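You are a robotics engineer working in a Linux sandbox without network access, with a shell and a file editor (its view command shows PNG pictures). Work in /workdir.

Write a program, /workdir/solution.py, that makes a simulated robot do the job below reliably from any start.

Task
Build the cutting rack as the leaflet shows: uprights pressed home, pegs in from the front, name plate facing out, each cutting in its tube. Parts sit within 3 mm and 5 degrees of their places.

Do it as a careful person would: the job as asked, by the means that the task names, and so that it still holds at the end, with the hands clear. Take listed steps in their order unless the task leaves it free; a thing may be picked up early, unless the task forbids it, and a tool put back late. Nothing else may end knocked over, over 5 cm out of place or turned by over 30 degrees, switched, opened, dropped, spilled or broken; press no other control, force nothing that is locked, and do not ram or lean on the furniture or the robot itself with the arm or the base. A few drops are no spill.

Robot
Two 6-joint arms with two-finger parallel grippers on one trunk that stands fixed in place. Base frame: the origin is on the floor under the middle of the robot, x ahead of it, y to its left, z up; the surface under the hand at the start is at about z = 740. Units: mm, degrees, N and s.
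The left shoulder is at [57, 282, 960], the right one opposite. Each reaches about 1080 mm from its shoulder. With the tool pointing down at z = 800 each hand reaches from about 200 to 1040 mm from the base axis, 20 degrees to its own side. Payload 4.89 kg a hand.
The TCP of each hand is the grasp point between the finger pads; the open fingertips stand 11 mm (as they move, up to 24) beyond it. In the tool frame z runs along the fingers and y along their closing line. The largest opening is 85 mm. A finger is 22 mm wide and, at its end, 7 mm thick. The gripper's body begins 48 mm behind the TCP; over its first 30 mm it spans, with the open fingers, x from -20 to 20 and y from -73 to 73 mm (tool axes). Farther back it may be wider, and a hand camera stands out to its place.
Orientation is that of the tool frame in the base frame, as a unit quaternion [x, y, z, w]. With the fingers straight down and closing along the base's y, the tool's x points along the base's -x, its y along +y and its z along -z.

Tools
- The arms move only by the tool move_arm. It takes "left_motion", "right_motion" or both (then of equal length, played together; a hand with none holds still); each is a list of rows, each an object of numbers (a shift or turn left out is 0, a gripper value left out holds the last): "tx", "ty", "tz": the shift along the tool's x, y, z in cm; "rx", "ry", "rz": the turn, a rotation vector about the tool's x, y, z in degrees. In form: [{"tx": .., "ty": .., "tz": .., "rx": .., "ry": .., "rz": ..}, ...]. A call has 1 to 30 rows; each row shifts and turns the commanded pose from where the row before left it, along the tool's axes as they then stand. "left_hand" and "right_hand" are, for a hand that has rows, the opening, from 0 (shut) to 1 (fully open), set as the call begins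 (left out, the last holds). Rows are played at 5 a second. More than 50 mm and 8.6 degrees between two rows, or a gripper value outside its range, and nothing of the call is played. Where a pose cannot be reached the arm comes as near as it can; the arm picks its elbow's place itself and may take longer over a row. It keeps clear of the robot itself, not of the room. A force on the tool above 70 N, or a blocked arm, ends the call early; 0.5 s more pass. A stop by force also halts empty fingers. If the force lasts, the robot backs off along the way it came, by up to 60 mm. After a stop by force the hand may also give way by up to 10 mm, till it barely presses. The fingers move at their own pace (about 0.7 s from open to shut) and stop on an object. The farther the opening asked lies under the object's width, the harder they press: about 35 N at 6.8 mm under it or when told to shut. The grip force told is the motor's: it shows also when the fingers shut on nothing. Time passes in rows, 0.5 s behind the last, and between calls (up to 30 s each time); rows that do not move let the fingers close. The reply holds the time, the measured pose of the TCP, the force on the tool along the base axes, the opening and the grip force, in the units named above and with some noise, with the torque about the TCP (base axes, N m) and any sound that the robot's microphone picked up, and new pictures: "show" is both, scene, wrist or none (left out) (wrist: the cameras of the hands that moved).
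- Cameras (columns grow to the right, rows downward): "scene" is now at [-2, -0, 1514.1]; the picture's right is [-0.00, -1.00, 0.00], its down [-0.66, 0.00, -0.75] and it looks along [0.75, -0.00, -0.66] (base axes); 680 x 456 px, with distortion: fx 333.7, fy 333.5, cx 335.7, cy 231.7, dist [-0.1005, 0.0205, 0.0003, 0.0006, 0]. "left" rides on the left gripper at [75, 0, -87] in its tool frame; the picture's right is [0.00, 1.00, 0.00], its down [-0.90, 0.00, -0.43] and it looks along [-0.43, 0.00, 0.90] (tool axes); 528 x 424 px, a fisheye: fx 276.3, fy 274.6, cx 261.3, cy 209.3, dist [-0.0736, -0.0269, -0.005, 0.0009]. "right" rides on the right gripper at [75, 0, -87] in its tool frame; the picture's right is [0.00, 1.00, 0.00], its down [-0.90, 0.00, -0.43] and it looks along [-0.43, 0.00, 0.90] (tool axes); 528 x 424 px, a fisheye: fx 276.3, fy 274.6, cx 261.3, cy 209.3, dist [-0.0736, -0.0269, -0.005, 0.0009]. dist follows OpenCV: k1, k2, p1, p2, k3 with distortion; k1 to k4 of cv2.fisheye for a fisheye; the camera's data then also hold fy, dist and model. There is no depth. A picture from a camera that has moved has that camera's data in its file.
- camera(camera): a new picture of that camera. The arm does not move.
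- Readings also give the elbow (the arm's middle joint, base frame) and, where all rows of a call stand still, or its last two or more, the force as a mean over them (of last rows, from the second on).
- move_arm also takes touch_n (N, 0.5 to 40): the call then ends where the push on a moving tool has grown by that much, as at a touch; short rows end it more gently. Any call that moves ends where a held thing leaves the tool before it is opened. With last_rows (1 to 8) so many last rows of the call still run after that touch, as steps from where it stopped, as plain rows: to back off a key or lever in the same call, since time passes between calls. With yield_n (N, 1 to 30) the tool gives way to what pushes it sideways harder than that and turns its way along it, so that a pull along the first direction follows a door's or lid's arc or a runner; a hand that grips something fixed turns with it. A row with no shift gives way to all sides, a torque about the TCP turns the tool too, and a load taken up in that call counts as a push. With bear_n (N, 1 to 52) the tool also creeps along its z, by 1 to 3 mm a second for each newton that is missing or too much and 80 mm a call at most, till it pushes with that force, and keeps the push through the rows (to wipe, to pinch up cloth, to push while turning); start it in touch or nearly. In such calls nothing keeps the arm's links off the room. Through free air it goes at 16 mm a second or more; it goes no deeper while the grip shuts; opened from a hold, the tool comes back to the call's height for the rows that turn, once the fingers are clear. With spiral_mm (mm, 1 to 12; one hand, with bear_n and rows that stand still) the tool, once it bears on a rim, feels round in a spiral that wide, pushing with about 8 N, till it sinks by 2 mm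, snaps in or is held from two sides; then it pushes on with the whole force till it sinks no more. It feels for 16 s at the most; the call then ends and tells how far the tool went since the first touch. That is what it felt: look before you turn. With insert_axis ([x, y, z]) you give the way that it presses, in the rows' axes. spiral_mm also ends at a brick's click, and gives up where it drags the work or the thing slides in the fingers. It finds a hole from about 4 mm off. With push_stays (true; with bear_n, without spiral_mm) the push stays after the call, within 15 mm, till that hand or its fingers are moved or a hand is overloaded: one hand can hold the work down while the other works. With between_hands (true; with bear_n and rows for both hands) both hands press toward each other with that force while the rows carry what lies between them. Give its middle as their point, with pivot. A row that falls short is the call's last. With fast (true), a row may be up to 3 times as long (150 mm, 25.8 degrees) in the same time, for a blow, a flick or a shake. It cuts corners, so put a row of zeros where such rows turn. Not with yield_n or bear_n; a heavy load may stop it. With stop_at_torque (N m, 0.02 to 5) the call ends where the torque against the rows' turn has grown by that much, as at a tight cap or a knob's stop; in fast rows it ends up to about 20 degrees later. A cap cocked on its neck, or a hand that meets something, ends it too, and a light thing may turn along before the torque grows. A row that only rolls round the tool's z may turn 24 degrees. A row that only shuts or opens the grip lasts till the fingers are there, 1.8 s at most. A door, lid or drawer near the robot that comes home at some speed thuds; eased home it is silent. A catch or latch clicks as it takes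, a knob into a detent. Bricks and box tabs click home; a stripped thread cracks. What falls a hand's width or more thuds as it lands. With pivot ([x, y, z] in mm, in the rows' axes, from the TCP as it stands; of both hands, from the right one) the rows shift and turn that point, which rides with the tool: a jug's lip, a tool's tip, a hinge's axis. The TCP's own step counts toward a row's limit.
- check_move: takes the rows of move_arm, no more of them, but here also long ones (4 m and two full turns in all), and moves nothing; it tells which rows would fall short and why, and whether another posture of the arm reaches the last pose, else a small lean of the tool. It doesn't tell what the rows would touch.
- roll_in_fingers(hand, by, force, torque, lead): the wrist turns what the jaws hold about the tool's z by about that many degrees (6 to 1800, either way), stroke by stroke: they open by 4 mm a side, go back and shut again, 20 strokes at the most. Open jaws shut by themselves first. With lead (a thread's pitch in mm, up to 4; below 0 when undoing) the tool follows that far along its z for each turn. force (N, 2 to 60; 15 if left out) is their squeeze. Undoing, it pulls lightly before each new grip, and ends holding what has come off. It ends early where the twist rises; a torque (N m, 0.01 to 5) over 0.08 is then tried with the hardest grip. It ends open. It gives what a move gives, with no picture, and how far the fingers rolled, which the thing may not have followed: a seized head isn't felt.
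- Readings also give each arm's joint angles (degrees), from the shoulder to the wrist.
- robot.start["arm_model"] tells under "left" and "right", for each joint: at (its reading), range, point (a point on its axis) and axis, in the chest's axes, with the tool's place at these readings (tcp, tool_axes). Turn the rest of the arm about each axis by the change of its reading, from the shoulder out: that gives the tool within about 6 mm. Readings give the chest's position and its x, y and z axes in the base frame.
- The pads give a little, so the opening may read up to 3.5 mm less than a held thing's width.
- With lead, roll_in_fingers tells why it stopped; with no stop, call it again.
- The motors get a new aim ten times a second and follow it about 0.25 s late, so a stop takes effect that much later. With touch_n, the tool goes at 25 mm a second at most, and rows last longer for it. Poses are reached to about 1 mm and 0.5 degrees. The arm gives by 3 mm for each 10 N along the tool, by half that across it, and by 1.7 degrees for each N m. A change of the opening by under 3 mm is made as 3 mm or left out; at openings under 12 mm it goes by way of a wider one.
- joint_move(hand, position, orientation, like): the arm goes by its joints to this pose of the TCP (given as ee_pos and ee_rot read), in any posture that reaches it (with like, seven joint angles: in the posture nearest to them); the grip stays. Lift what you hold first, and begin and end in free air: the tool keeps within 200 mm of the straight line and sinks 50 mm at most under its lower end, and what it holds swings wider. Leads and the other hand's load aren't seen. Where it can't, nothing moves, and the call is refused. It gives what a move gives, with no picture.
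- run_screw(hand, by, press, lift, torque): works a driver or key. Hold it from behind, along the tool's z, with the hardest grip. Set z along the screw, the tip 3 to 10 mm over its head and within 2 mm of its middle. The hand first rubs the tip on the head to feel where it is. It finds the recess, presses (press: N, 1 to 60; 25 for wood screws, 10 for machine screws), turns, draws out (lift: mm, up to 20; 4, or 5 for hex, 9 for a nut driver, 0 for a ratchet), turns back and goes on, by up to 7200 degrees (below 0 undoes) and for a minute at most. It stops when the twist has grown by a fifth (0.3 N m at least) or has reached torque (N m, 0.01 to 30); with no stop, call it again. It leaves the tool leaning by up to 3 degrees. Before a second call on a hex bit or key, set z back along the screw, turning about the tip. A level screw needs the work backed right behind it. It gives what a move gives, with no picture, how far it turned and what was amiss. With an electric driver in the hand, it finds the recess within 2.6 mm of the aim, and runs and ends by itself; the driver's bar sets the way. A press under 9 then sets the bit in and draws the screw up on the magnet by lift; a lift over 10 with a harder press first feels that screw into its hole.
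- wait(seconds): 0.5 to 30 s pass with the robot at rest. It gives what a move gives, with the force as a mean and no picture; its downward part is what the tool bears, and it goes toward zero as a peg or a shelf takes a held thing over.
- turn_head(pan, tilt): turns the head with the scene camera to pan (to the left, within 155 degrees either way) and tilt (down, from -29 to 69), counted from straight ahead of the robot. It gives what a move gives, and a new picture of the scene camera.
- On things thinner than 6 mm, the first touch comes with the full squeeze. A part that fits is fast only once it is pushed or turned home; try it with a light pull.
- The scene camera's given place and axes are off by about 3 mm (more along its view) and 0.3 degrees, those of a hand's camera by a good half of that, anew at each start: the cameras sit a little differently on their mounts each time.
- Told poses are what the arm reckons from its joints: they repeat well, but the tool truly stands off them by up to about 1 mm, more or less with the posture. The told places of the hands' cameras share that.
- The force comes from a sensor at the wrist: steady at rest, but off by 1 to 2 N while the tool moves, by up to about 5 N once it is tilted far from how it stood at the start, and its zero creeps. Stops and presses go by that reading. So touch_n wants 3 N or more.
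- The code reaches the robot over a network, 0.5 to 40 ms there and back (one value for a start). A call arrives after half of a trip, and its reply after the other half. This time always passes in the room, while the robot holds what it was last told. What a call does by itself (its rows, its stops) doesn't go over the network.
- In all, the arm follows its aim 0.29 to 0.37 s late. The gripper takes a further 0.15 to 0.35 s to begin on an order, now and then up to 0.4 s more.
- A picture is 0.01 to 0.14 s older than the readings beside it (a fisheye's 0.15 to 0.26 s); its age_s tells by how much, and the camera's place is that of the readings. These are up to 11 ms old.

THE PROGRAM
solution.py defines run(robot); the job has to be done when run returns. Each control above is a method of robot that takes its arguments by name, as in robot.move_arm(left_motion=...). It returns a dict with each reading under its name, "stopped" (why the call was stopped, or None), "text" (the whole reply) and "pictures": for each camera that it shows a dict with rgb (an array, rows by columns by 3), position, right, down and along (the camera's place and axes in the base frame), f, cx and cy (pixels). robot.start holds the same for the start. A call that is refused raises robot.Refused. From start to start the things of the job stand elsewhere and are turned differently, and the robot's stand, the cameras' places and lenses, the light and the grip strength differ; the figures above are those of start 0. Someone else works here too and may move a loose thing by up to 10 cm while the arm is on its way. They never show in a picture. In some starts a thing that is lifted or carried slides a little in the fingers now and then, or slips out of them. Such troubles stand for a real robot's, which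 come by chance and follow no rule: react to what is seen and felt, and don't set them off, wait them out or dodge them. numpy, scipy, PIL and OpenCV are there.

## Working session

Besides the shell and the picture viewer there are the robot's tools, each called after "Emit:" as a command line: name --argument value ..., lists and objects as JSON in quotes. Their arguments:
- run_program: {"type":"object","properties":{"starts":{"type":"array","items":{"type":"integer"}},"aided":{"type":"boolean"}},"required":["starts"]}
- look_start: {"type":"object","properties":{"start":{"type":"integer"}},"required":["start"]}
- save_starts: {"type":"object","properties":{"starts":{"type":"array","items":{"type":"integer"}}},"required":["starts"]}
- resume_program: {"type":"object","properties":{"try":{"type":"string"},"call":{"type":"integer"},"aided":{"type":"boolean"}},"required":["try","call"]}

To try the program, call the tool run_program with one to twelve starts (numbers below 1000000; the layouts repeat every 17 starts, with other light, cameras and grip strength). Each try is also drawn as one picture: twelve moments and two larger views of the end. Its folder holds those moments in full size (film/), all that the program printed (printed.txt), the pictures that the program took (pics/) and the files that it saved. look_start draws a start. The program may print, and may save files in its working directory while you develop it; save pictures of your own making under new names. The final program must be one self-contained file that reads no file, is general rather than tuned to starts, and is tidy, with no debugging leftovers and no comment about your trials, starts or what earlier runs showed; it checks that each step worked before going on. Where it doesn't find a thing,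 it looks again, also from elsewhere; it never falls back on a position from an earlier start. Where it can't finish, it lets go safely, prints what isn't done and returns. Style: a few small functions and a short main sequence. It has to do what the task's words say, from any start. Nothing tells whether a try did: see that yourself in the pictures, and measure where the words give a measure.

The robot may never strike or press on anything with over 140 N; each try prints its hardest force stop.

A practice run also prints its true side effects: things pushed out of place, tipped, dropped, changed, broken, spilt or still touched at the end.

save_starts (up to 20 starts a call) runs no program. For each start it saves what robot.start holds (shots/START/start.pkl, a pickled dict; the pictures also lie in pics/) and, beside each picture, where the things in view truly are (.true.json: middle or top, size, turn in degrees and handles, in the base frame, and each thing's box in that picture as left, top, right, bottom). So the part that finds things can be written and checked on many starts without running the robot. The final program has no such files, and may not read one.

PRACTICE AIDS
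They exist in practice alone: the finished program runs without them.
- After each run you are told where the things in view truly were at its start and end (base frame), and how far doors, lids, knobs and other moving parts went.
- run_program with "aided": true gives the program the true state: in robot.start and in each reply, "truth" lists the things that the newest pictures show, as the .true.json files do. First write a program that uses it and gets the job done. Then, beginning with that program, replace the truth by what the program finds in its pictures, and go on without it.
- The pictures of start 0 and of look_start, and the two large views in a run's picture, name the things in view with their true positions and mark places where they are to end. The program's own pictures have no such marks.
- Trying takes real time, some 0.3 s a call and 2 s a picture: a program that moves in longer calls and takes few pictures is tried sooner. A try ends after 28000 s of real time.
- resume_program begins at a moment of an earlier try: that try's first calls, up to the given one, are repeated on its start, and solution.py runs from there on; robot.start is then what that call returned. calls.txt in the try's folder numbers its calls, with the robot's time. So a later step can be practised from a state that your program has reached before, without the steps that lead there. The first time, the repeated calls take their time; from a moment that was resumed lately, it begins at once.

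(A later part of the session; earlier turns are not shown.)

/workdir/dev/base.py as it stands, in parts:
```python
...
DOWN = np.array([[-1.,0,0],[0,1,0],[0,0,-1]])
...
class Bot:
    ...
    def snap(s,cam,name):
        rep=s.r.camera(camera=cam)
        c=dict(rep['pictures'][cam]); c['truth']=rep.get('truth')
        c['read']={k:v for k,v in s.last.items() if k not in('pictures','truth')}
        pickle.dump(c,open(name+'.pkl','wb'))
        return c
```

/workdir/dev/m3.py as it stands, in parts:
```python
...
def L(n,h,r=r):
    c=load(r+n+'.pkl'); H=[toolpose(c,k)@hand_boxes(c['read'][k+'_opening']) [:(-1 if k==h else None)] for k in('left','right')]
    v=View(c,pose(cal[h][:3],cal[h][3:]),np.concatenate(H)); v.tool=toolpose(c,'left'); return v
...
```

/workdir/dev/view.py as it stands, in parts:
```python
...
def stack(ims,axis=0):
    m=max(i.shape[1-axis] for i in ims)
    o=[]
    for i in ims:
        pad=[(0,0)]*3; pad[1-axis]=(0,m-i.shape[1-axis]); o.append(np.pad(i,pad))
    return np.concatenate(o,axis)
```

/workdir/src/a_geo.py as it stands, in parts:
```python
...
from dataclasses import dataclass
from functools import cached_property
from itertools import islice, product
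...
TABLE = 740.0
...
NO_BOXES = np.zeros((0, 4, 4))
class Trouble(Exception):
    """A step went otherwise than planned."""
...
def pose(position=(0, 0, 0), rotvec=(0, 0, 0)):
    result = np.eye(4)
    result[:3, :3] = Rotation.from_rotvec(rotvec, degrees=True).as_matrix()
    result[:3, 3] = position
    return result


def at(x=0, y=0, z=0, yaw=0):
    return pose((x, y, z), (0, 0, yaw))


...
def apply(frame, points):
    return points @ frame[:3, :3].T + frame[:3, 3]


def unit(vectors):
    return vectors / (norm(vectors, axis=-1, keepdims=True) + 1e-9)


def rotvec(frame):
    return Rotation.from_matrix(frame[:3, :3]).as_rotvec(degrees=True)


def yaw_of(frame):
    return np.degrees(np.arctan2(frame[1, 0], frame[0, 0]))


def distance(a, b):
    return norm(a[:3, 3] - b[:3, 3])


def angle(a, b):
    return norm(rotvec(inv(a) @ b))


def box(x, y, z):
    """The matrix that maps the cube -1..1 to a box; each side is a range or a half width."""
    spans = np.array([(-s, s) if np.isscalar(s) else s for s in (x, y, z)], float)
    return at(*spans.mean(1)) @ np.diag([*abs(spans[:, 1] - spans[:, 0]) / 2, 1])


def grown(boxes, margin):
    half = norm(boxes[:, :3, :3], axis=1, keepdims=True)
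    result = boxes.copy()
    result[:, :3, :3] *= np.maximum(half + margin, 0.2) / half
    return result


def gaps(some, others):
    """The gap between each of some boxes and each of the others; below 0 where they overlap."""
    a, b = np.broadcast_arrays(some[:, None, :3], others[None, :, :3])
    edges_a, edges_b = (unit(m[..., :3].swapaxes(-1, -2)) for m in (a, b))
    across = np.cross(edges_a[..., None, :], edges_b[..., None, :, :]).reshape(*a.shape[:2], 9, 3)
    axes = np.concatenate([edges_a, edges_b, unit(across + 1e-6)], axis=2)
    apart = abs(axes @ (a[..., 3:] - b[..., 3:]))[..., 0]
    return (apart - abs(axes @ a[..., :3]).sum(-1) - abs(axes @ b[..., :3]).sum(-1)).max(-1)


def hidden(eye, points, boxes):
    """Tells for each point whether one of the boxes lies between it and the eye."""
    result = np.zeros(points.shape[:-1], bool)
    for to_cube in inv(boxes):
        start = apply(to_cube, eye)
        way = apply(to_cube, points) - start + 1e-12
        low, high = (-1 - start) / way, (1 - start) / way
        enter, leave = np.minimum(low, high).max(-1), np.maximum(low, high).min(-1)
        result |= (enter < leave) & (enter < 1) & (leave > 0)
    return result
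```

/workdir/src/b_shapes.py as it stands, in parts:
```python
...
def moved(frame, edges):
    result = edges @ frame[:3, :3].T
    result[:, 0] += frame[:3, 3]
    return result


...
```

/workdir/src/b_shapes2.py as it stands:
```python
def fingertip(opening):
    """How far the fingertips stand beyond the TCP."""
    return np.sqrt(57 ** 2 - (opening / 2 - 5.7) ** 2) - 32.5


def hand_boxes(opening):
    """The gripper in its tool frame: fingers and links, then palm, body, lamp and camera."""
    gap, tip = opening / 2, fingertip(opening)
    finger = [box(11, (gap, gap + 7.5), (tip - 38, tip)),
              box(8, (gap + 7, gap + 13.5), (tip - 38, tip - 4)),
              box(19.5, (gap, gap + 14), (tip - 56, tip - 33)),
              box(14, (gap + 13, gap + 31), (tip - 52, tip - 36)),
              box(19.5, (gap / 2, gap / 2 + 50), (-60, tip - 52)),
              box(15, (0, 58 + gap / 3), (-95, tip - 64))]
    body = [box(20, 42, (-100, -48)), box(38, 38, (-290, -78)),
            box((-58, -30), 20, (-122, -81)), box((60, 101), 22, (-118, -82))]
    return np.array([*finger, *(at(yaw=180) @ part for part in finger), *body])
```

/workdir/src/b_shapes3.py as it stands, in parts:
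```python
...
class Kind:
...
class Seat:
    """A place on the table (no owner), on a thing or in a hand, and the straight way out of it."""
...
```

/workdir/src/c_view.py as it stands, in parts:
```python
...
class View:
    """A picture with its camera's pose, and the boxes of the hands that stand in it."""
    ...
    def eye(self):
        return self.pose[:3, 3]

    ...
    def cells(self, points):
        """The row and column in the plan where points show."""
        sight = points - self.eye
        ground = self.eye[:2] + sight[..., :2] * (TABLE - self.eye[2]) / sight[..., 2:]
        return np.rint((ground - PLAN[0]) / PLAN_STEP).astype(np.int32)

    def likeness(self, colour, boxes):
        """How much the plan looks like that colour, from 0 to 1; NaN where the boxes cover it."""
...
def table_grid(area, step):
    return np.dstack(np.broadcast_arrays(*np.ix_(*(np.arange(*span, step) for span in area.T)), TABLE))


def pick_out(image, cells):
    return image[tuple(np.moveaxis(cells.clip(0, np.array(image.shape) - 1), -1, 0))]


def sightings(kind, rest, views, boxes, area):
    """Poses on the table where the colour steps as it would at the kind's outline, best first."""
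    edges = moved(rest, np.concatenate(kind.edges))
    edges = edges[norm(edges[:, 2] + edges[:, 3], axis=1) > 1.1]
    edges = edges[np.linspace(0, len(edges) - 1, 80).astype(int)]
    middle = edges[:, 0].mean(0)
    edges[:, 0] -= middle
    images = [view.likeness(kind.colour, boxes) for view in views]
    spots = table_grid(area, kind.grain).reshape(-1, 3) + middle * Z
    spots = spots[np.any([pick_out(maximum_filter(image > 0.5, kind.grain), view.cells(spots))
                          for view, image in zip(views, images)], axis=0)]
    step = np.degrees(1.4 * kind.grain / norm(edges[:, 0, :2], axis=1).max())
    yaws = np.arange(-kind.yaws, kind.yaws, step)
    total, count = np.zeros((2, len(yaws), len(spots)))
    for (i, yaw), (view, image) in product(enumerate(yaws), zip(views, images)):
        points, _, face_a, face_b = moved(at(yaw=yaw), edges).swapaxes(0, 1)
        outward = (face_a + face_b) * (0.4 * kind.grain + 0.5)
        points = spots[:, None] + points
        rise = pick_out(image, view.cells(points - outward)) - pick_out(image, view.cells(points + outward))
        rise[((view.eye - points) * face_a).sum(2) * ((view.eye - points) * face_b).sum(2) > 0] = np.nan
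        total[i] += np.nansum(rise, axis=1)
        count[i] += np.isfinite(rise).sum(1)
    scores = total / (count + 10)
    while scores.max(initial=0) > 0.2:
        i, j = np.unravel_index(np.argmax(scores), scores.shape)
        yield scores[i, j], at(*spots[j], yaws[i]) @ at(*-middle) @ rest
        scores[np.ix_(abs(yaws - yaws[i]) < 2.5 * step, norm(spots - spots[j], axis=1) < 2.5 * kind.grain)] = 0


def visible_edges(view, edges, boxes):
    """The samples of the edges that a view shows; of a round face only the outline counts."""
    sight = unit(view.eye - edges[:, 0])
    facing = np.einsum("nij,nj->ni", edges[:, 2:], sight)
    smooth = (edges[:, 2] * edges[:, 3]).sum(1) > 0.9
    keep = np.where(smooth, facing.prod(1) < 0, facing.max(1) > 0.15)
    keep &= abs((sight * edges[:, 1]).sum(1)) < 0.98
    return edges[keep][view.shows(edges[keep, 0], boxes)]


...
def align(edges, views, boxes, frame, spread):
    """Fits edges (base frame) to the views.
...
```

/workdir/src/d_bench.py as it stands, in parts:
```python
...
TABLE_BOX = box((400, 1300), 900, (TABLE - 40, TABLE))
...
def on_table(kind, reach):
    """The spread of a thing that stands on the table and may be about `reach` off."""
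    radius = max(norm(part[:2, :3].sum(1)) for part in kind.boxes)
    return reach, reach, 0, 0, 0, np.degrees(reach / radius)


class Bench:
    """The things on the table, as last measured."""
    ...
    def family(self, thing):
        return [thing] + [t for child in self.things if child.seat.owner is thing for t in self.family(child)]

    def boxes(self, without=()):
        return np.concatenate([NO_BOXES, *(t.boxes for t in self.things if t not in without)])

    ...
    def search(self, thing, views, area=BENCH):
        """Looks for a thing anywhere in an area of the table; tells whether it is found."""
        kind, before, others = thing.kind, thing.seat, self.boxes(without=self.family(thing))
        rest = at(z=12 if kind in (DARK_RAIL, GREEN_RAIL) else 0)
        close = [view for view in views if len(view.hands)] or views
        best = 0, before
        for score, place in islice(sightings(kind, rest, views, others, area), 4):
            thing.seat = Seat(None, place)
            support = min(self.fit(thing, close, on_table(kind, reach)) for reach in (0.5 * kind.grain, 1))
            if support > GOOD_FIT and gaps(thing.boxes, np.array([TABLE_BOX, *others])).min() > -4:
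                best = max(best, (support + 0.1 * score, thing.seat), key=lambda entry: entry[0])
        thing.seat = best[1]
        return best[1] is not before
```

```bash
cd /workdir/src && python3 - <<'EOF'
s=open('c_view.py').read()
i=s.index('def sightings('); j=s.index('def visible_edges(')
s=s[:i]+'''def sightings(kind, rest, views, boxes, area):
    """Poses on the table where the colour steps as it would at the kind's outline, best first."""
    edges = moved(rest, np.concatenate(kind.edges))
    edges = edges[norm(edges[:, 2] + edges[:, 3], axis=1) > 1.1]
    middle = edges[:, 0].mean(0)
    edges[:, 0] -= middle
    endwise = abs(edges[:, 2, 0] + edges[:, 3, 0]) > abs(edges[:, 2, 1] + edges[:, 3, 1])
    edges = np.concatenate([half[np.linspace(0, len(half) - 1, 24).astype(int)]
                            for half in (edges[endwise], edges[~endwise])])
    spots = table_grid(area, kind.grain).reshape(-1, 3) + middle * Z
    step = np.degrees(1.4 * kind.grain / norm(edges[:, 0, :2], axis=1).max())
    yaws = np.arange(-kind.yaws, kind.yaws, step)
    total, count = np.zeros((2, len(yaws), len(spots)))
    for view in views:
        image = view.likeness(kind.colour, boxes)
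        near = pick_out(maximum_filter(image > 0.5, kind.grain), view.cells(spots))
        for i, yaw in enumerate(yaws):
            points, _, face_a, face_b = moved(at(yaw=yaw), edges).swapaxes(0, 1)
            outward = (face_a + face_b) * (0.4 * kind.grain + 0.5)
            inner, outer = (pick_out(image, view.cells(spots[near, None] + points + k * outward)) for k in (-1, 1))
            a, b = ((view.eye - spots[near]) @ face.T - (points * face).sum(1) for face in (face_a, face_b))
            rise = np.where(a * b < 0, inner - outer, np.nan)
            total[i, near] += np.nansum(rise, axis=1)
            count[i, near] += np.isfinite(rise).sum(1)
    scores = total / (count + 15)
    while scores.max() > 0.2:
        i, j = np.unravel_index(np.argmax(scores), scores.shape)
        yield scores[i, j], at(*spots[j], yaws[i]) @ at(*-middle) @ rest
        scores[np.ix_(abs(yaws - yaws[i]) < 2.5 * step, norm(spots - spots[j], axis=1) < 2.5 * kind.grain)] = 0


'''+s[j:]
open('c_view.py','w').write(s)
s=open('d_bench.py').read()
s=s.replace("support + 0.1 * score","support + 0.5 * score")
open('d_bench.py','w').write(s)
EOF
cat > e_arm.py <<'EOF'
# ---------------------------------------------------------------- the arms

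WRIST_BEHIND_TCP, WRIST_LINK, WRIST_ASIDE, ARM_LENGTH, ROLL_LIMIT = 242, 100, 134, 808, 168


def tool_at(x, y, z, lean_x=0, lean_y=0, yaw=0):
    return pose((x, y, z), (lean_x, lean_y, 0)) @ at(yaw=yaw) @ DOWN


class Arm:
    """One arm: where it is, what it can reach, and its moves."""

    def __init__(self, robot, side):
        self.robot, self.side, self.sign = robot, side, 1 if side == "left" else -1
        start = robot.start
        self.shoulder = start["chest position"] + start["arm_model"][side]["point"][0] @ np.array(start["chest axes"])
        self.mount = np.eye(4)
        self.read(start)
        self.aim = self.pose

    def read(self, reply):
        turn = Rotation.from_quat(reply[self.side + "_ee_rot"]).as_rotvec(degrees=True)
        self.pose = pose(reply[self.side + "_ee_pos"], turn)
        self.opening = reply[self.side + "_opening"]

    def posture(self, tool):
        """The forearm's end from the shoulder, the wrist's roll and the outward direction."""
        wrist = apply(tool, -WRIST_BEHIND_TCP * Z) - self.shoulder
        heading = np.arctan2(wrist[1], wrist[0]) + self.sign * np.arcsin(WRIST_ASIDE / norm(wrist[:2]))
        outward, leftward = at(yaw=np.degrees(heading))[:3, :2].T
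        link = unit(np.cross(tool[:3, 2], leftward))
        roll = np.degrees(np.arctan2(-link @ tool[:3, 1], -link @ tool[:3, 0]))
        return wrist + self.sign * WRIST_ASIDE * leftward - WRIST_LINK * link, roll, outward

    def spare(self, tool):
        """How much reach is left at a pose; below 0 it is out of reach."""
        forearm, roll, _ = self.posture(tool)
        return ARM_LENGTH - norm(forearm) if abs(roll) < ROLL_LIMIT else -100

    def within_reach(self, tool):
        """The pose, drawn in toward the shoulder as far as need be."""
        forearm, _, outward = self.posture(tool)
        return pose(-outward * max(0, norm(forearm[:2]) - np.sqrt(ARM_LENGTH ** 2 - forearm[2] ** 2))) @ tool

    def line(self, start, end, step):
        """Poses from start to end, about a step apart, that don't wind the wrist past its stop."""
        ends = []
        for tool in (start, end):
            lean = unit(np.cross(-Z, tool[:3, 2])) * np.degrees(np.arccos(np.clip(-tool[2, 2], -1, 1)))
            yaw = yaw_of(pose(rotvec=-lean) @ tool @ DOWN)
            ends.append([*tool[:3, 3], *lean[:2], yaw + 360 * round((self.posture(tool)[1] - yaw) / 360)])
        change = np.subtract(*ends)
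        count = int(max(norm(change[:3]) / step, norm(change[3:]) / min(7, step / 2))) + 1
        return [tool_at(*values) for values in np.linspace(*ends, count + 1)[1:]]

    def follow(self, path, **options):
        """Moves through the poses; gives the reason if the move ends early."""
        for first in range(0, len(path), 30):
            poses = [self.aim, *path[first:first + 30]]
            steps = [inv(a) @ b for a, b in zip(poses, poses[1:])]
            rows = [dict(zip(("tx", "ty", "tz", "rx", "ry", "rz"), map(float, (*s[:3, 3] / 10, *rotvec(s)))))
                    for s in steps]
            reply = self.robot.move_arm(**{self.side + "_motion": rows}, **options)
            self.read(reply)
            if reply["stopped"] or distance(self.pose, poses[-1]) > 15:
                self.aim = self.pose
                return reply["stopped"] or "fell short"
            self.aim = poses[-1]
        return None

    def slide(self, goal, step=4, **options):
        return self.follow(self.line(self.aim, goal, step), **options)

    def grip(self, opening):
        self.follow([self.aim], **{self.side + "_hand": float(np.clip(opening / 85, 0, 1))})

    def look(self):
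        self.read(self.robot.wait(seconds=0.5))
        picture = self.robot.camera(camera=self.side)["pictures"][self.side]
        return View(picture, self.mount, self.pose @ hand_boxes(self.opening)[:-1])


EOF
cat > f_job.py <<'EOF'
# ---------------------------------------------------------------- planning

RACK_X = 5
BASE_TOP, TUBE_FLOOR = 24, 10


@dataclass
class Plan:
    """An arm's grip on a part: the tool's pose in the part's frame, and the fingers' opening."""
    cost: float
    arm: Arm
    tool: np.ndarray
    width: float
    opening: float


def crowding(boxes, obstacles):
    """A cost that grows as the boxes come near the obstacles, and is endless where they touch."""
    near = gaps(boxes, obstacles)
    return np.inf if near.min() < 0.6 else (np.maximum(0, 1 - near / 8) ** 2).sum()


def plan_grip(bench, arms, part, start, goal):
    """The best way to take a part from one seat to another with a single grip, or None."""
    seats = [(seat.pose, seat.exit) for seat in (start, goal)]
    obstacles = np.array([TABLE_BOX, *bench.boxes(without=[part])])
    obstacles = [obstacles[gaps(place @ box(150, 150, 200)[None], obstacles)[0] < 100] for place, _ in seats]
    options = []
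    for arm, (cost, width, tool) in product(arms, part.kind.grips):
        tilts = [np.degrees(np.arccos(np.clip(-(place @ tool)[2, 2], -1, 1))) for place, _ in seats]
        if max(tilts) < 56:
            spare = min(arm.spare(way @ place @ tool) for place, out in seats for way in (at(), out))
            roll = max(abs(arm.posture(place @ tool)[1]) for place, _ in seats)
            cost += (max(tilts) / 12) ** 2 + (roll / 130) ** 2 + 3 * np.exp(-spare / 15) + np.exp(-spare / 100)
            options += [Plan(cost + extra, arm, tool, width, min(85, width + slack))
                        for slack, extra in ((14, 0), (8, 1)) if spare > 0]
    best = None
    for plan in sorted(options, key=lambda option: option.cost):
        if best and plan.cost > best.cost:
            break
        hand = plan.tool @ np.concatenate([hand_boxes(plan.opening), hand_boxes(plan.width)[:1]])
        for (place, out), near in zip(seats, obstacles):
            plan.cost += crowding(place @ hand, near) if plan.cost < np.inf else 0
        if plan.cost < (best.cost if best else np.inf):
            best = plan
    return best


EOF
cd /workdir; export OMP_NUM_THREADS=1 OPENBLAS_NUM_THREADS=1; (python3 dev/t1.py 4 5 8 0 1 > tmp/o1 &  python3 dev/t1.py 2 3 6 7 > tmp/o2; wait); cat tmp/o1 tmp/o2 | grep -v '^  '
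```

```text
4 16.7 scene base [794.02  89.04] -0.3
 green 883,107,0 0.93| dark  656,90,-1 0.94| tube  720,-166,-1 0.89| tube  729,360,2 0.86| cutti 766,-302,32 0.94| cutti 776,513,20 0.86| plate 610,-284,19 0.84| peg 0,0,0 0.00| peg 0,0,0 0.00|
5 18.1 scene base [782.11 160.56] -2.6
 green 880,149,-0 0.89| dark  672,150,-1 0.84| tube  715,416,1 0.88| tube  716,-111,4 0.80| cutti 760,527,-12 0.90| cutti 847,-210,-1 0.83| plate 649,-251,-14 0.86| peg 615,488,-1 0.87| peg 592,556,23 0.85|
8 13.4 scene base [872.01 -14.34] -2.0
 green 972,-9,5 0.84| dark  715,2,3 0.90| tube  859,261,-3 0.78| tube  830,-265,-0 0.82| cutti 891,397,35 0.80| cutti 937,-367,-11 0.82| plate 744,-428,20 0.77| peg 725,453,-23 0.76| peg 693,348,-20 0.72|
0 12.9 scene base [844.69  61.65] -2.6
 green 988,46,-0 0.89| dark  720,54,-3 0.92| tube  845,-215,-4 0.88| tube  852,316,0 0.86| cutti 875,-346,-17 0.93| cutti 956,452,6 0.90| plate 727,-380,-6 0.78| peg 779,389,-17 0.88| peg 814,460,29 0.83|
1 13.4 scene base [823.    63.72] -5.2
 green 978,16,-4 0.93| dark  706,62,-0 0.91| tube  764,-214,-5 0.92| tube  754,316,1 0.85| cutti 807,-355,20 0.95| cutti 890,443,20 0.83| plate 668,-324,-1 0.80| peg 649,381,4 0.77| peg 746,398,131 0.71|
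2 13.3 scene base [853.96   9.75] 6.9
 green 992,-19,2 0.88| dark  728,11,-4 0.89| tube  807,263,0 0.88| tube  816,-272,-2 0.87| cutti 868,-412,7 0.88| cutti 918,359,-2 0.86| plate 700,-396,5 0.77| peg 799,462,30 0.88| peg 692,352,-25 0.83|
3 12.9 scene base [773.64  13.69] -2.3
 green 930,-7,-6 0.95| dark  659,10,1 0.96| tube  716,-257,4 0.91| tube  781,266,-1 0.89| cutti 877,-385,-21 0.93| cutti 789,397,-28 0.92| plate 701,-432,-6 0.89| peg 610,322,151 0.91| peg 598,417,17 0.89|
6 14.5 scene base [878.53  90.53] -1.0
 green 991,92,1 0.98| dark  739,102,-9 0.95| tube  830,-164,-0 0.93| tube  898,376,-3 0.93| cutti 928,499,-21 0.92| cutti 852,-267,-13 0.93| plate 701,-285,-7 0.94| peg 739,539,-9 0.90| peg 692,424,-27 0.79|
7 14.8 scene base [785.47 143.73] -2.5
 green 919,141,-10 0.91| dark  680,143,0 0.94| tube  774,-119,0 0.91| tube  788,421,2 0.88| cutti 795,-246,1 0.93| cutti 855,544,-24 0.87| plate 652,-247,-15 0.78| peg 687,514,-4 0.86| peg 680,586,165 0.79|
```

```bash
cd /workdir/src && python3 - <<'EOF'
s=open('e_arm.py').read()
i=s.index('    def posture('); j=s.index('    def line(')
s=s[:i]+'''    def posture(self, tools):
        """For tool poses: the forearm's end from the shoulder, the wrist's link and side, its roll."""
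        along = tools[..., :3, 2]
        wrist = tools[..., :3, 3] - WRIST_BEHIND_TCP * along - self.shoulder
        heading = np.arctan2(wrist[..., 1], wrist[..., 0])
        heading += self.sign * np.arcsin(WRIST_ASIDE / norm(wrist[..., :2], axis=-1).clip(WRIST_ASIDE))
        left = np.stack([-np.sin(heading), np.cos(heading), 0 * heading], -1)
        link = unit(np.cross(along, left))
        roll = np.degrees(np.arctan2(*(-(link * tools[..., :3, axis]).sum(-1) for axis in (1, 0))))
        return wrist + self.sign * WRIST_ASIDE * left - WRIST_LINK * link, link, left, roll

    def spare(self, tools):
        """How much reach is left at tool poses; below 0 they are out of reach."""
        forearm, _, _, roll = self.posture(tools)
        return np.where(abs(roll) < ROLL_LIMIT, ARM_LENGTH - norm(forearm, axis=-1), -100)

    def within_reach(self, tool):
        """The pose, drawn in toward the shoulder as far as need be."""
        forearm = self.posture(tool)[0]
        excess = norm(forearm[:2]) - np.sqrt(ARM_LENGTH ** 2 - forearm[2] ** 2)
        return pose(-max(0, excess) * unit(forearm * (1, 1, 0))) @ tool

    def boxes(self, tool, opening):
        """The hand, the wrist and the forearm's end at a tool pose."""
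        forearm, link, left, _ = self.posture(tool)
        wrist, lower = pose(self.shoulder + forearm), pose(self.shoulder + forearm)
        wrist[:3, :3] = np.column_stack([link, -self.sign * left, np.cross(link, left)])
        lower[:3, :3] = np.column_stack([unit(-forearm), left, np.cross(unit(forearm), left)])
        return np.array([*tool @ hand_boxes(opening), wrist @ box(55, (0, 190), 55), lower @ box((-55, 300), 55, 55)])

'''+s[j:]
s=s.replace("self.posture(tool)[1] - yaw","self.posture(tool)[3] - yaw")
open('e_arm.py','w').write(s)
s=open('b_shapes2.py').read()
s=s.replace('def hand_boxes','@lru_cache\ndef hand_boxes')
open('b_shapes2.py','w').write(s)
s=open('a_geo.py').read()
s=s.replace('import cached_property','import cached_property, lru_cache')
open('a_geo.py','w').write(s)
EOF
cat > f_job.py <<'EOF'
# ---------------------------------------------------------------- planning

@dataclass
class Plan:
    """An arm's grip on a part: the tool's pose in the part's frame, and the fingers' opening."""
    cost: float
    arm: Arm
    tool: np.ndarray
    width: float
    opening: float


def crowding(boxes, obstacles):
    """A cost that grows as the boxes come near the obstacles, and is endless where they touch."""
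    near = gaps(boxes, obstacles)
    return np.inf if near.min() < 0.6 else (np.maximum(0, 1 - near / 8) ** 2).sum() / 2


def plan_grip(bench, arms, part, start, goal):
    """The best way to take a part from one seat to another with a single grip, or None."""
    places = np.array([way @ seat.pose for way in (at(), None) for seat in (start, goal)
                       for way in [seat.exit if way is None else way]])
    costs, widths, tools = map(np.array, zip(*part.kind.grips))
    poses = places[:, None] @ tools
    tilt = np.degrees(np.arccos(np.clip(-poses[..., 2, 2], -1, 1))).max(0)
    options = []
    for arm in arms:
        spare, roll = arm.spare(poses).min(0), abs(arm.posture(poses)[3]).max(0)
        total = costs + (tilt / 12) ** 2 + (roll / 130) ** 2 + 2 * np.exp(-spare / 12) + np.exp(-spare / 100)
        options += [Plan(total[i] + extra, arm, tools[i], widths[i], min(85, widths[i] + slack))
                    for i in np.flatnonzero((spare > 0) & (tilt < 56)) for slack, extra in ((14, 0), (7, 1.5))]
    obstacles = np.array([TABLE_BOX, *bench.boxes(without=[part])])
    best = Plan(np.inf, *[None] * 4)
    for plan in sorted(options, key=lambda option: option.cost):
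        for place, opening in product(places[:2], (plan.opening, plan.width)):
            if plan.cost < best.cost:
                plan.cost += crowding(plan.arm.boxes(place @ plan.tool, opening), obstacles)
        best = min(best, plan, key=lambda option: option.cost)
    return best


def lowest(boxes):
    return (boxes[:, 2, 3] - abs(boxes[:, 2, :3]).sum(1)).min()


def highest(boxes):
    return (boxes[:, 2, 3] + abs(boxes[:, 2, :3]).sum(1)).max(initial=TABLE + 140)


def plan_route(bench, arm, goal):
    """Poses that take the hand and its load to the goal: straight if near, else over everything."""
    load = [thing for thing in bench.things if thing.seat.owner is arm]
    carried = np.concatenate([NO_BOXES, *(inv(arm.pose) @ thing.boxes for thing in load)])
    obstacles = np.array([TABLE_BOX, *bench.boxes(without=load)])

    def moving(tool):
        return np.concatenate([arm.boxes(tool, round(arm.opening)), tool @ carried])

    def raised(tool, margin):
        return at(z=max(0, highest(obstacles) + margin - lowest(moving(tool)))) @ tool

    def path(corners, step):
        return [arm.within_reach(tool) for a, b in zip([arm.aim, *corners], corners) for tool in arm.line(a, b, step)]

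    def clearance(tools):
        return min(gaps(moving(tool), obstacles).min() for tool in tools)

    routes = [[goal]] if distance(arm.aim, goal) < 110 else []
    routes += [[raised(arm.aim, margin), raised(goal, margin), goal] for margin in (25, 5, -25, -55)]
    at_ends = clearance([arm.aim, goal])
    for needed in (min(8, at_ends - 0.5), min(0.5, at_ends - 0.5)):
        for corners in routes:
            if clearance(path(corners, 14)) > needed:
                return path(corners, 30)
    raise Trouble("there is no free way for the hand")


EOF
cat > g_job.py <<'EOF'
# ---------------------------------------------------------------- the job

HOVER = 70
IN_HAND = (2, 0.4, 2, 0.6, 2, 0.4)
ON_MOUNT = (1.5, 1.5, 2, 0.3, 0.3, 0.3)
LOOSE_THINGS = (GREEN_RAIL, DARK_RAIL, HOLDER, HOLDER, BLOCK, BLOCK, STAND, PEG, PEG)


class Job:
    def __init__(self, robot):
        self.robot, self.bench = robot, Bench()
        self.arms = [Arm(robot, "left"), Arm(robot, "right")]
        self.base = self.busy = None
        self.done = []

    # ------------------------------------------------------------ getting about

    def travel(self, arm, goal):
        if self.busy not in (None, arm):
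            self.park(self.busy)
        self.busy = arm
        stop = arm.follow(plan_route(self.bench, arm, goal))
        if stop:
            raise Trouble(f"a move ended early: {stop}")

    def park(self, arm):
        self.travel(arm, tool_at(480, arm.sign * 520, 1080))
        self.busy = None

    def look_from(self, arm, tool):
        self.travel(arm, tool)
        return arm.look()

    def head_view(self):
        return View(self.robot.turn_head(pan=0, tilt=42)["pictures"]["scene"], np.eye(4), NO_BOXES)

    # ------------------------------------------------------------ finding things

    def survey(self):
        """Finds the base, sets the hands' cameras right by it, and then finds all the rest."""
        for arm in self.arms:
            self.park(arm)
        views = [self.head_view()]
        self.base = self.bench.add(BASE, at())
        if not self.bench.search(self.base, views):
            raise Trouble("the base is not to be found")
        for arm in self.arms:
            self.calibrate(arm)
            x, y = self.base.pose[:2, 3]
            views += [self.look_from(arm, tool_at(x - 110, y + arm.sign * aside, 1060, 0, -10)) for aside in (110, 380)]
        for kind in LOOSE_THINGS:
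            thing = self.bench.add(kind, at())
            if not self.bench.search(thing, views):
                raise Trouble(f"a {kind.name} is not to be found")
        for kind in (DARK_RAIL, GREEN_RAIL):
            self.bench.add(REST, self.bench.all(kind)[0].pose @ at(z=-12))
        for cutting in self.bench.all(CUTTING):
            cutting.plant = plant_of(cutting, views)

    def calibrate(self, arm):
        """Learns how the camera sits on its hand from four views of the base."""
        views = []
        for aside, height, yaw in ((150, 200, 0), (60, 150, 90), (60, 90, 0), (60, 90, -90)):
            views.append(self.look_from(arm, at(*self.base.pose[:3, 3]) @ tool_at(-20, arm.sign * aside, height, yaw=yaw)))
            self.bench.fit(self.base, views[-1:], on_table(BASE, 7))
        for scale in (1, 0.3):
            spread = scale * np.array((*on_table(BASE, 2), *ON_MOUNT))
            motion, mount, support = align(self.base.edges, views, grown(self.base.boxes, -1.5), self.base.pose, spread)
            self.base.pose, arm.mount = motion @ self.base.pose, arm.mount @ mount
            for view in views:
                view.pose = view.pose @ mount

    def locate(self, thing, view):
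        """Measures a thing anew, after the one that it sits on."""
        root = thing.root
        if root.kind is PEG or self.bench.fit(root, [view], on_table(root.kind, 3)) < GOOD_FIT:
            reach = 25 if root.kind is PEG else 130
            if not self.bench.search(root, [view], root.pose[:2, 3] + np.array([[-reach], [reach]])):
                raise Trouble(f"the {root.kind.name} is not where it was")
        if thing is not root and self.bench.fit(thing, [view], IN_SEAT, thing.pose) < GOOD_FIT:
            raise Trouble(f"the {thing.kind.name} is not where it was")

    def check_hold(self, plan, part, view):
        """Measures how the part sits in the fingers."""
        arm = plan.arm
        if arm.opening < plan.width - 4.5:
            raise Trouble(f"the {part.kind.name} is not in the fingers")
        if self.bench.fit(part, [view], IN_HAND, arm.pose @ at(z=12)) < GOOD_FIT:
            raise Trouble(f"the {part.kind.name} has moved in the fingers")

    # ------------------------------------------------------------ moving parts

    def pick(self, plan, part):
        arm, planned = plan.arm, part.pose
        self.travel(arm, at(z=HOVER) @ part.pose @ plan.tool)
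        arm.grip(plan.opening)
        self.locate(part, arm.look())
        if distance(planned, part.pose) > 6 or angle(planned, part.pose) > 6:
            raise Trouble(f"the {part.kind.name} has been moved")
        self.travel(arm, at(z=HOVER) @ part.pose @ plan.tool)
        if arm.slide(part.pose @ plan.tool, touch_n=6):
            raise Trouble(f"the fingers met something by the {part.kind.name}")
        self.locate(part, arm.look())
        arm.grip(plan.width - part.kind.squeeze)
        held = inv(arm.pose) @ part.pose
        held[1, 3] = inv(plan.tool)[1, 3]
        way, part.seat = part.seat.exit, Seat(arm, held)
        if arm.slide(way @ arm.aim, touch_n=25):
            raise Trouble(f"the {part.kind.name} does not come free")
        self.check_hold(plan, part, arm.look())

    def place(self, plan, part, seat):
        arm = plan.arm

        def tool():
            return seat.pose @ inv(part.seat.place)

        aside = at(-75) if part.kind in (DARK_RAIL, GREEN_RAIL) and seat.owner is self.base else at()
        view = self.look_from(arm, aside @ seat.exit @ tool())
        self.check_hold(plan, part, view)
        if seat.owner:
            self.locate(seat.owner, view)
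        self.travel(arm, seat.exit @ tool())
        arm.slide(tool(), 2.5, touch_n=12)
        if distance(arm.pose, tool()) > (12 if part.kind is UPRIGHT else 2):
            raise Trouble(f"the {part.kind.name} does not go in")
        arm.grip(plan.opening)
        part.seat = Seat(seat.owner, seat.place, seat.way)
        arm.slide(arm.within_reach(at(z=HOVER) @ arm.aim), 12)
        if part.kind is UPRIGHT:
            self.press(arm, part)
        self.locate(part, arm.look())

    def press(self, arm, upright):
        """Presses an upright home with the shut fingers."""
        home = upright.pose @ at(z=104 + fingertip(0)) @ DOWN
        arm.grip(0)
        self.travel(arm, at(z=25) @ home)
        arm.slide(home, 2, touch_n=5)
        arm.follow([arm.aim] * 20, bear_n=50)
        arm.aim = arm.pose
        arm.slide(at(z=HOVER) @ home, 12)

    def stopovers(self, part):
        """Seats where a part may be put down to be gripped anew."""
        if part.kind is CUTTING:
            return [Seat(tube, at(z=120), (0, 0, 74)) for tube in self.bench.all(TUBE)
                    if tube in self.done and len(self.bench.family(tube)) == 1]
        if part.kind is GREEN_RAIL:
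            return [Seat(None, self.bench.all(REST)[0].pose @ at(z=12))]
        return []

    def next_move(self, part, goal):
        """The plan for the part's next move and where that ends: at the goal or at a stopover."""
        best = plan_grip(self.bench, self.arms, part, part.seat, goal)
        cost, end = best.cost, goal
        for seat in self.stopovers(part) if cost > 5 else ():
            there, onward = (plan_grip(self.bench, self.arms, part, *leg) for leg in ((part.seat, seat), (seat, goal)))
            if there.cost / 2 + onward.cost + 3 < cost:
                best, cost, end = there, there.cost / 2 + onward.cost + 3, seat
        if cost == np.inf:
            raise Trouble(f"there is no way to grip the {part.kind.name}")
        return best, end

    def install(self, kind, goal, plant=None):
        """Brings the nearest free part of a kind to its place in the rack."""
        free = [thing for thing in self.bench.all(kind) if thing not in self.done and thing.plant == plant]
        part = min(free, key=lambda thing: distance(thing.pose, goal.pose))
        for _ in range(3):
            plan, seat = self.next_move(part, goal)
            self.pick(plan, part)
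            self.place(plan, part, seat)
            if seat is goal:
                break
        self.done.append(part)
        return part

    def build(self):
        base = self.base
        uprights = [self.install(UPRIGHT, Seat(base, at(5, y, 24), (0, 0, 28))) for y in UPRIGHT_YS]
        self.install(DARK_RAIL, Seat(base, at(5, 0, 48.7), (0, 0, 90)))
        green = self.install(GREEN_RAIL, Seat(base, at(5, 0, 94), (0, 0, 45)))
        for upright in uprights:
            self.install(PEG, Seat(upright, at(-8, 0, 78.2), (-52, 0, 0)))
        self.install(PLATE, Seat(base, at(-32.5, 0, 24), (0, 0, 20)))
        tubes = [self.install(TUBE, Seat(green, at(0, y, -84), (0, 0, 104))) for y in TUBE_YS]
        for i in (0, 5, 1, 4, 2, 3):
            self.install(CUTTING, Seat(tubes[i], at(z=120), (0, 0, 74)), PLANT_ORDER[i])


def plant_of(cutting, views):
    """Tells a cutting's plant by the colour of its leaves."""
    leaves = apply(cutting.pose, np.array(list(product([0], (-6, 0, 6), range(24, 48, 4)))))
    hues = np.concatenate([view.plan[tuple(view.cells(leaves).T)][:, :2] for view in views])
    return max(LEAVES, key=lambda plant: np.nansum(np.exp(-(norm(hues - LEAVES[plant], axis=1) / 0.25) ** 2)))


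def run(robot):
    job = Job(robot)
    job.survey()
    job.build()
    job.park(job.busy)
EOF
python3 - <<'EOF'
s=open('a_geo.py').read()
i=s.index('def gaps('); j=s.index('def hidden(')
s=s[:i]+'''def gaps(some, others):
    """The gap between each of some boxes and each of the others, or less; below 0 they overlap."""
    a, b = np.broadcast_arrays(some[:, None, :3], others[None, :, :3])
    result = (abs(a[..., 3] - b[..., 3]) - abs(a[..., :3]).sum(-1) - abs(b[..., :3]).sum(-1)).max(-1)
    near = result < 10
    a, b = a[near], b[near]
    edges_a, edges_b = (unit(m[..., :3].swapaxes(1, 2)) for m in (a, b))
    across = np.cross(edges_a[:, :, None], edges_b[:, None]).reshape(-1, 9, 3)
    axes = np.concatenate([edges_a, edges_b, unit(across + 1e-6)], axis=1)
    apart = abs(axes @ (a[..., 3:] - b[..., 3:]))[..., 0]
    result[near] = (apart - abs(axes @ a[..., :3]).sum(-1) - abs(axes @ b[..., :3]).sum(-1)).max(-1)
    return result


'''+s[j:]
open('a_geo.py','w').write(s)
EOF
cat > ../dev/wrap.py <<'EOF'


# ======================= DEV HARNESS =======================
import pickle as _pk, io as _io, time as _time, traceback as _tb, os as _os, sys as _sys
_KINDS={k.name:k for k in globals().values() if isinstance(k,Kind)}
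_S=dict(n=0,clock=0,fit=0,log=None,job=None,t0=_time.time())
np.set_printoptions(precision=1,suppress=True,linewidth=200)
def _log(*a):
    if _S['log']: _S['log'].write(f"[{_S['n']}|{_S['clock']:.0f}] "+' '.join(map(str,a))+'\n'); _S['log'].flush()
def _p(T): return ' '.join(f'{v:.1f}' for v in T[:3,3])+' / '+' '.join(f'{v:.2f}' for v in rotvec(T))
class _Robot:
    def __init__(s,r): s._r=r; s.start=r.start; s.Refused=r.Refused
    def __getattr__(s,name):
        f=getattr(s._r,name)
        def call(**kw):
            rep=f(**kw); _S['n']+=1; _S['clock']=rep.get('clock',_S['clock']); _S['rep']=rep if 'clock' in rep else _S.get('rep')
            if rep.get('truth'): _S['truth']=rep['truth']
            if rep.get('stopped') or 'sound' in rep['text'] or 'heard' in rep['text']: _log('  !!',rep.get('stopped'),'|',[l for l in rep['text'].split('\n') if 'sound' in l or 'heard' in l])
            _S['text']=rep['text']
            return rep
        return call
class _Pk(_pk.Pickler):
    def persistent_id(s,o):
        if isinstance(o,Kind): return ('kind',o.name)
        if isinstance(o,_Robot): return ('robot',)
        if isinstance(o,type) and globals().get(o.__name__) is o and o.__module__==Kind.__module__: return ('class',o.__name__)
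class _Un(_pk.Unpickler):
    def persistent_load(s,i): return _KINDS[i[1]] if i[0]=='kind' else globals()[i[1]] if i[0]=='class' else _S.get('robot')
def _view_state(v): return dict(lens={**v.lens,'rgb':cv2.imencode('.png',v.lens['rgb'])[1]},pose=v.pose,hands=v.hands)
def _wrap(cls,name,before=None,after=None):
    if not hasattr(cls,name): return
    f=getattr(cls,name)
    def g(*a,**k):
        c=before(*a,**k) if before else None
        try: r=f(*a,**k)
        except Trouble as e:
            if not getattr(e,'seen',0): _log('TROUBLE in',name,':',e); e.seen=1
            raise
        if after: after(r,c,*a,**k)
        return r
    setattr(cls,name,g)
def _after_follow(r,c,s,path,**o):
    rep=_S['rep']; h=s.side
    if o or r or distance(s.pose,path[-1])>4: _log(f'  {h[0]} move',o,'to',path[-1][:3,3],'err',s.pose[:3,3]-path[-1][:3,3],f'{angle(s.pose,path[-1]):.1f}deg F',rep[h+'_ft_force'],'open',s.opening,rep[h+'_grip_force'],r or '')
def _after_look(v,c,s,*a):
    v.id=_S['n']; _pk.dump(_view_state(v),open(f'v{v.id}.pkl','wb'))
def _before_fit(b,t,views,spread,frame=None):
    if not _S.get('searching'):
        with open(f"f{_S['fit']}.pkl",'wb') as f: _Pk(f).dump((b,t,[getattr(v,'id',0) for v in views],spread,frame))
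    return t.pose
def _after_fit(r,c,b,t,views,spread,frame=None):
    if _S.get('searching'): return
    F=at(*c[:3,3]) if frame is None else frame; d=inv(F)@t.pose@inv(c)@F
    _log(f"  fit{_S['fit']} v{getattr(views[0],'id',0)} {t.kind.name}{' HELD' if isinstance(t.seat.owner,Arm) else ''} sup {float(r):.2f} d {_p(d)}"+(f'  at {t.pose[0,3]:.1f} {t.pose[1,3]:.1f} {yaw_of(t.pose):.2f}' if t.seat.owner is None else '')); _S['fit']+=1
def _before_search(b,t,views,*a,**k):
    with open(f"s{_S['n']}_{b.things.index(t)}.pkl",'wb') as f: _Pk(f).dump((b,t,[getattr(v,'id',0) for v in views],a,k))
    _S['searching']=1
def _after_search(r,c,b,t,*a,**k):
    _S['searching']=0; _log('  search',t.kind.name,r,_p(t.pose))
def _plan_txt(p,part):
    T=part.pose@p.tool; return f'{p.arm.side} cost {p.cost:.1f} w {p.width} o {p.opening} at {p.tool[:3,3]} z {np.round(T[:3,2],2).tolist()} yaw {yaw_of(T@DOWN):.0f} spare {float(p.arm.spare(T)):.0f}'
_wrap(Arm,'follow',after=_after_follow); _wrap(Arm,'look',after=_after_look); _wrap(Job,'head_view',after=_after_look)
_wrap(Bench,'fit',_before_fit,_after_fit); _wrap(Bench,'search',_before_search,_after_search)
_wrap(Job,'pick',lambda j,p,part,*a:_log('PICK',part.kind.name,part.plant or '',part.pose[:3,3],_plan_txt(p,part)))
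_wrap(Job,'place',lambda j,p,part,seat,*a:_log('PLACE',part.kind.name,seat.pose[:3,3]))
_wrap(Job,'calibrate',after=lambda r,c,j,arm,*a:_log('MOUNT',arm.side,_p(arm.mount)))
for _n in ('travel','locate','check_hold','press','survey','next_move','recover'): _wrap(Job,_n)
_install=Job.install
def _inst(j,kind,*a,**k):
    i=_S.get('i',0); _S['i']=i+1
    if i<len(j.done): return j.done[i]
    with open(f'ck{i}.pkl','wb') as f: _Pk(f).dump((j,_S['n']))
    _log(f"=== STEP {i} {kind.name} (resume call {_S['n']}) real {_time.time()-_S['t0']:.0f}")
    if i>=STOP: raise KeyboardInterrupt
    return _install(j,kind,*a,**k)
Job.install=_inst
_run=run
def run(robot):
    _S['log']=open('log.txt','w'); r=_S['robot']=_Robot(robot); _S['t0']=_time.time()
    if RESUME:
        j,_S['n']=_Un(open(RESUME,'rb')).load()
        Job.__init__=lambda s,robot: s.__dict__.update(j.__dict__); Job.survey=lambda s:None
    try: _run(r)
    except KeyboardInterrupt: pass
    except Exception: _log(_tb.format_exc()); print(_tb.format_exc()[-300:])
    _log('END real',round(_time.time()-_S['t0']))
EOF
cat > ../mk.sh <<'EOF'
#!/bin/bash
# usage: mk.sh [STOP] [RESUME]   |  mk.sh final
cd /workdir
if [ "$1" = final ]; then cat src/*.py > solution.py; else
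{ cat src/*.py; echo; echo "STOP=${1:-99}; RESUME='${2}'"; cat dev/wrap.py; } > solution.py; fi
python3 -m py_compile solution.py && wc -l solution.py
EOF
chmod +x ../mk.sh; cd /workdir; cat > dev/t2.py <<'EOF'
from lib import *
import time
class R: start=load('/workdir/shots/0/start.pkl')
K={k.name:k for k in list(globals().values()) if isinstance(k,Kind)}
def txt(p,part):
    T=part.pose@p.tool; return f'{p.arm.side[0]} c{p.cost:.1f} o{p.opening:.0f} {np.round(p.tool[:3,3]).tolist()} z{np.round(T[:2,2],2).tolist()} yaw{yaw_of(T@DOWN):.0f}'
for s in map(int,sys.argv[1:]):
    j=Job(R); t0=time.time()
    for n,T in load(f'/workdir/tmp/lay{s}.pkl'): j.bench.add(K[n],T)
    j.base=j.bench.all(BASE)[0]
    for k in (DARK_RAIL,GREEN_RAIL): j.bench.add(REST,j.bench.all(k)[0].pose@at(z=-12))
    for c,p in zip(sorted(j.bench.all(CUTTING),key=lambda t:(t.pose[1,3]<j.base.pose[1,3],t.pose[0,3])),['coleus','inch plant','inch plant','pothos','coleus','pothos']): c.plant=p
    def pick(p,part): print('  ',part.kind.name,part.pose[:2,3].round(),txt(p,part),round(time.time()-t0))
    def place(p,part,seat): part.seat=seat
    j.pick,j.place=pick,place; print('start',s,j.base.pose[:2,3])
    try: j.build()
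    except Trouble as e: print('   !!',e)
EOF
export OMP_NUM_THREADS=1 OPENBLAS_NUM_THREADS=1; python3 dev/t2.py 0 6 8
```

```text
start 0 [846.56  56.39]
   upright [937. 317.] l c1.2 o40 [-1.0, 0.0, 91.0] z[0.17, 0.0] yaw0 0
   upright [ 930. -220.] r c1.3 o40 [-1.0, 0.0, 91.0] z[0.17, -0.01] yaw-4 0
   dark rail [720.  54.] l c1.1 o66 [-0.0, 0.0, 17.0] z[-0.0, -0.0] yaw-93 0
   green rail [988.  46.] l c14.1 o66 [-2.0, 128.0, 18.0] z[0.15, -0.17] yaw88 0
   green rail [720.  54.] l c1.3 o66 [-0.0, 0.0, 17.0] z[-0.0, -0.0] yaw-93 0
   peg [779. 389.] l c3.9 o34 [-17.0, 0.0, 30.0] z[0.17, -0.05] yaw-17 0
   peg [814. 460.] l c5.7 o34 [-17.0, 0.0, 30.0] z[0.15, 0.08] yaw29 0
   name plate [ 727. -380.] r c3.9 o85 [-5.0, 0.0, 27.0] z[0.17, -0.02] yaw-6 0
   tube [862. 316.] l c1.4 o39 [-0.0, 0.0, 119.0] z[0.0, -0.0] yaw-60 0
   tube [807. 316.] l c1.3 o39 [-0.0, 0.0, 119.0] z[0.0, 0.0] yaw0 0
   tube [752. 315.] l c1.5 o39 [-0.0, 0.0, 119.0] z[0.0, 0.0] yaw0 0
   tube [ 855. -215.] r c2.8 o39 [-2.0, -1.0, 119.0] z[0.16, 0.08] yaw26 0
   tube [ 800. -212.] r c2.2 o39 [-0.0, -0.0, 119.0] z[0.0, 0.0] yaw26 0
   tube [ 745. -208.] r c1.5 o39 [-0.0, -0.0, 119.0] z[0.0, 0.0] yaw56 0
   cutting [ 818. -329.] r c4.9 o42 [-3.0, -5.0, 29.0] z[0.19, 0.18] yaw43 2
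   cutting [850.  30.] l c3.4 o42 [-1.0, 2.0, 29.0] z[0.04, -0.08] yaw-63 2
   cutting [ 875. -346.] r c4.0 o42 [-2.0, -1.0, 29.0] z[0.11, 0.01] yaw43 2
   !! there is no way to grip the cutting
start 6 [875.36  95.77]
   upright [982. 372.] l c1.8 o40 [-1.0, 0.0, 91.0] z[0.17, -0.01] yaw-3 0
   upright [ 915. -164.] r c1.3 o40 [-1.0, 0.0, 91.0] z[0.17, -0.0] yaw-0 0
   dark rail [739. 102.] l c1.4 o66 [-0.0, 0.0, 17.0] z[-0.0, -0.0] yaw-99 0
   green rail [991.  92.] l c11.6 o66 [-2.0, 81.0, 18.0] z[0.16, -0.17] yaw-91 0
   green rail [739. 102.] l c1.6 o66 [-0.0, 26.0, 17.0] z[-0.0, -0.0] yaw-99 0
   peg [692. 424.] l c2.8 o34 [-14.0, 0.0, 28.0] z[0.0, -0.0] yaw-27 0
   peg [739. 539.] l c7.1 o34 [-20.0, 0.0, 29.0] z[0.34, -0.05] yaw-9 0
   name plate [ 701. -285.] r c4.9 o85 [-5.0, 0.0, 27.0] z[0.17, -0.02] yaw-7 0
   tube [908. 375.] l c1.5 o39 [-0.0, -0.0, 119.0] z[0.0, 0.0] yaw57 0
   tube [853. 378.] l c1.4 o39 [-0.0, 0.0, 119.0] z[0.0, -0.0] yaw-3 0
   tube [798. 380.] l c1.7 o39 [-0.0, 0.0, 119.0] z[0.0, -0.0] yaw-3 0
   tube [ 840. -164.] r c5.4 o39 [-4.0, -2.0, 121.0] z[0.3, 0.17] yaw30 0
   tube [ 785. -164.] r c3.5 o39 [-2.0, -1.0, 119.0] z[0.15, 0.09] yaw30 0
   tube [ 730. -164.] r c3.0 o39 [-1.0, -2.0, 119.0] z[0.09, 0.15] yaw60 0
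   cutting [ 794. -254.] r c7.4 o42 [-4.0, -7.0, 28.0] z[0.23, 0.25] yaw47 1
   cutting [880.  70.] l c3.7 o42 [-2.0, 4.0, 29.0] z[0.08, -0.15] yaw-61 1
   cutting [ 852. -267.] r c4.9 o42 [-3.0, -5.0, 29.0] z[0.18, 0.19] yaw47 1
   cutting [984. 477.] l c10.4 o42 [-1.0, -5.0, 29.0] z[0.11, 0.19] yaw-80 3
   !! there is no way to grip the cutting
start 8 [865.88 -14.24]
   upright [944. 256.] l c1.4 o40 [-1.0, 0.0, 91.0] z[0.17, -0.01] yaw-3 0
   upright [ 915. -266.] r c0.9 o40 [-0.0, 0.0, 91.0] z[0.0, -0.0] yaw-0 0
   dark rail [715.   2.] r c1.9 o66 [-1.0, -26.0, 17.0] z[0.05, 0.0] yaw93 0
   green rail [972.  -9.] r c16.9 o66 [-2.0, -130.0, 18.0] z[0.12, 0.35] yaw-82 0
   green rail [715.   2.] r c2.2 o66 [-1.0, -26.0, 17.0] z[0.05, 0.0] yaw93 0
   peg [693. 348.] l c2.8 o34 [-14.0, 0.0, 28.0] z[0.0, -0.0] yaw-20 0
   peg [725. 453.] l c12.3 o34 [-24.0, 0.0, 28.0] z[0.46, -0.2] yaw-23 0
   name plate [ 744. -428.] r c3.9 o85 [-5.0, 0.0, 27.0] z[0.16, 0.06] yaw20 0
   tube [869. 260.] l c1.9 o39 [-0.0, 0.0, 119.0] z[0.0, -0.0] yaw-63 0
   tube [815. 263.] l c2.6 o39 [-2.0, 0.0, 119.0] z[0.17, -0.01] yaw-3 0
   tube [760. 266.] l c2.9 o39 [-2.0, 0.0, 119.0] z[0.17, -0.01] yaw-3 0
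   tube [ 840. -265.] r c2.7 o39 [-2.0, -1.0, 119.0] z[0.15, 0.09] yaw30 1
   tube [ 785. -265.] r c1.7 o39 [-0.0, 0.0, 119.0] z[0.0, -0.0] yaw-0 1
   tube [ 730. -265.] r c1.5 o39 [-0.0, -0.0, 119.0] z[0.0, 0.0] yaw60 1
   cutting [ 878. -355.] r c9.3 o42 [-5.0, -9.0, 27.0] z[0.28, 0.32] yaw49 2
   cutting [ 937. -367.] r c4.1 o42 [-2.0, -1.0, 29.0] z[0.11, 0.02] yaw49 2
   !! there is no way to grip the cutting
```

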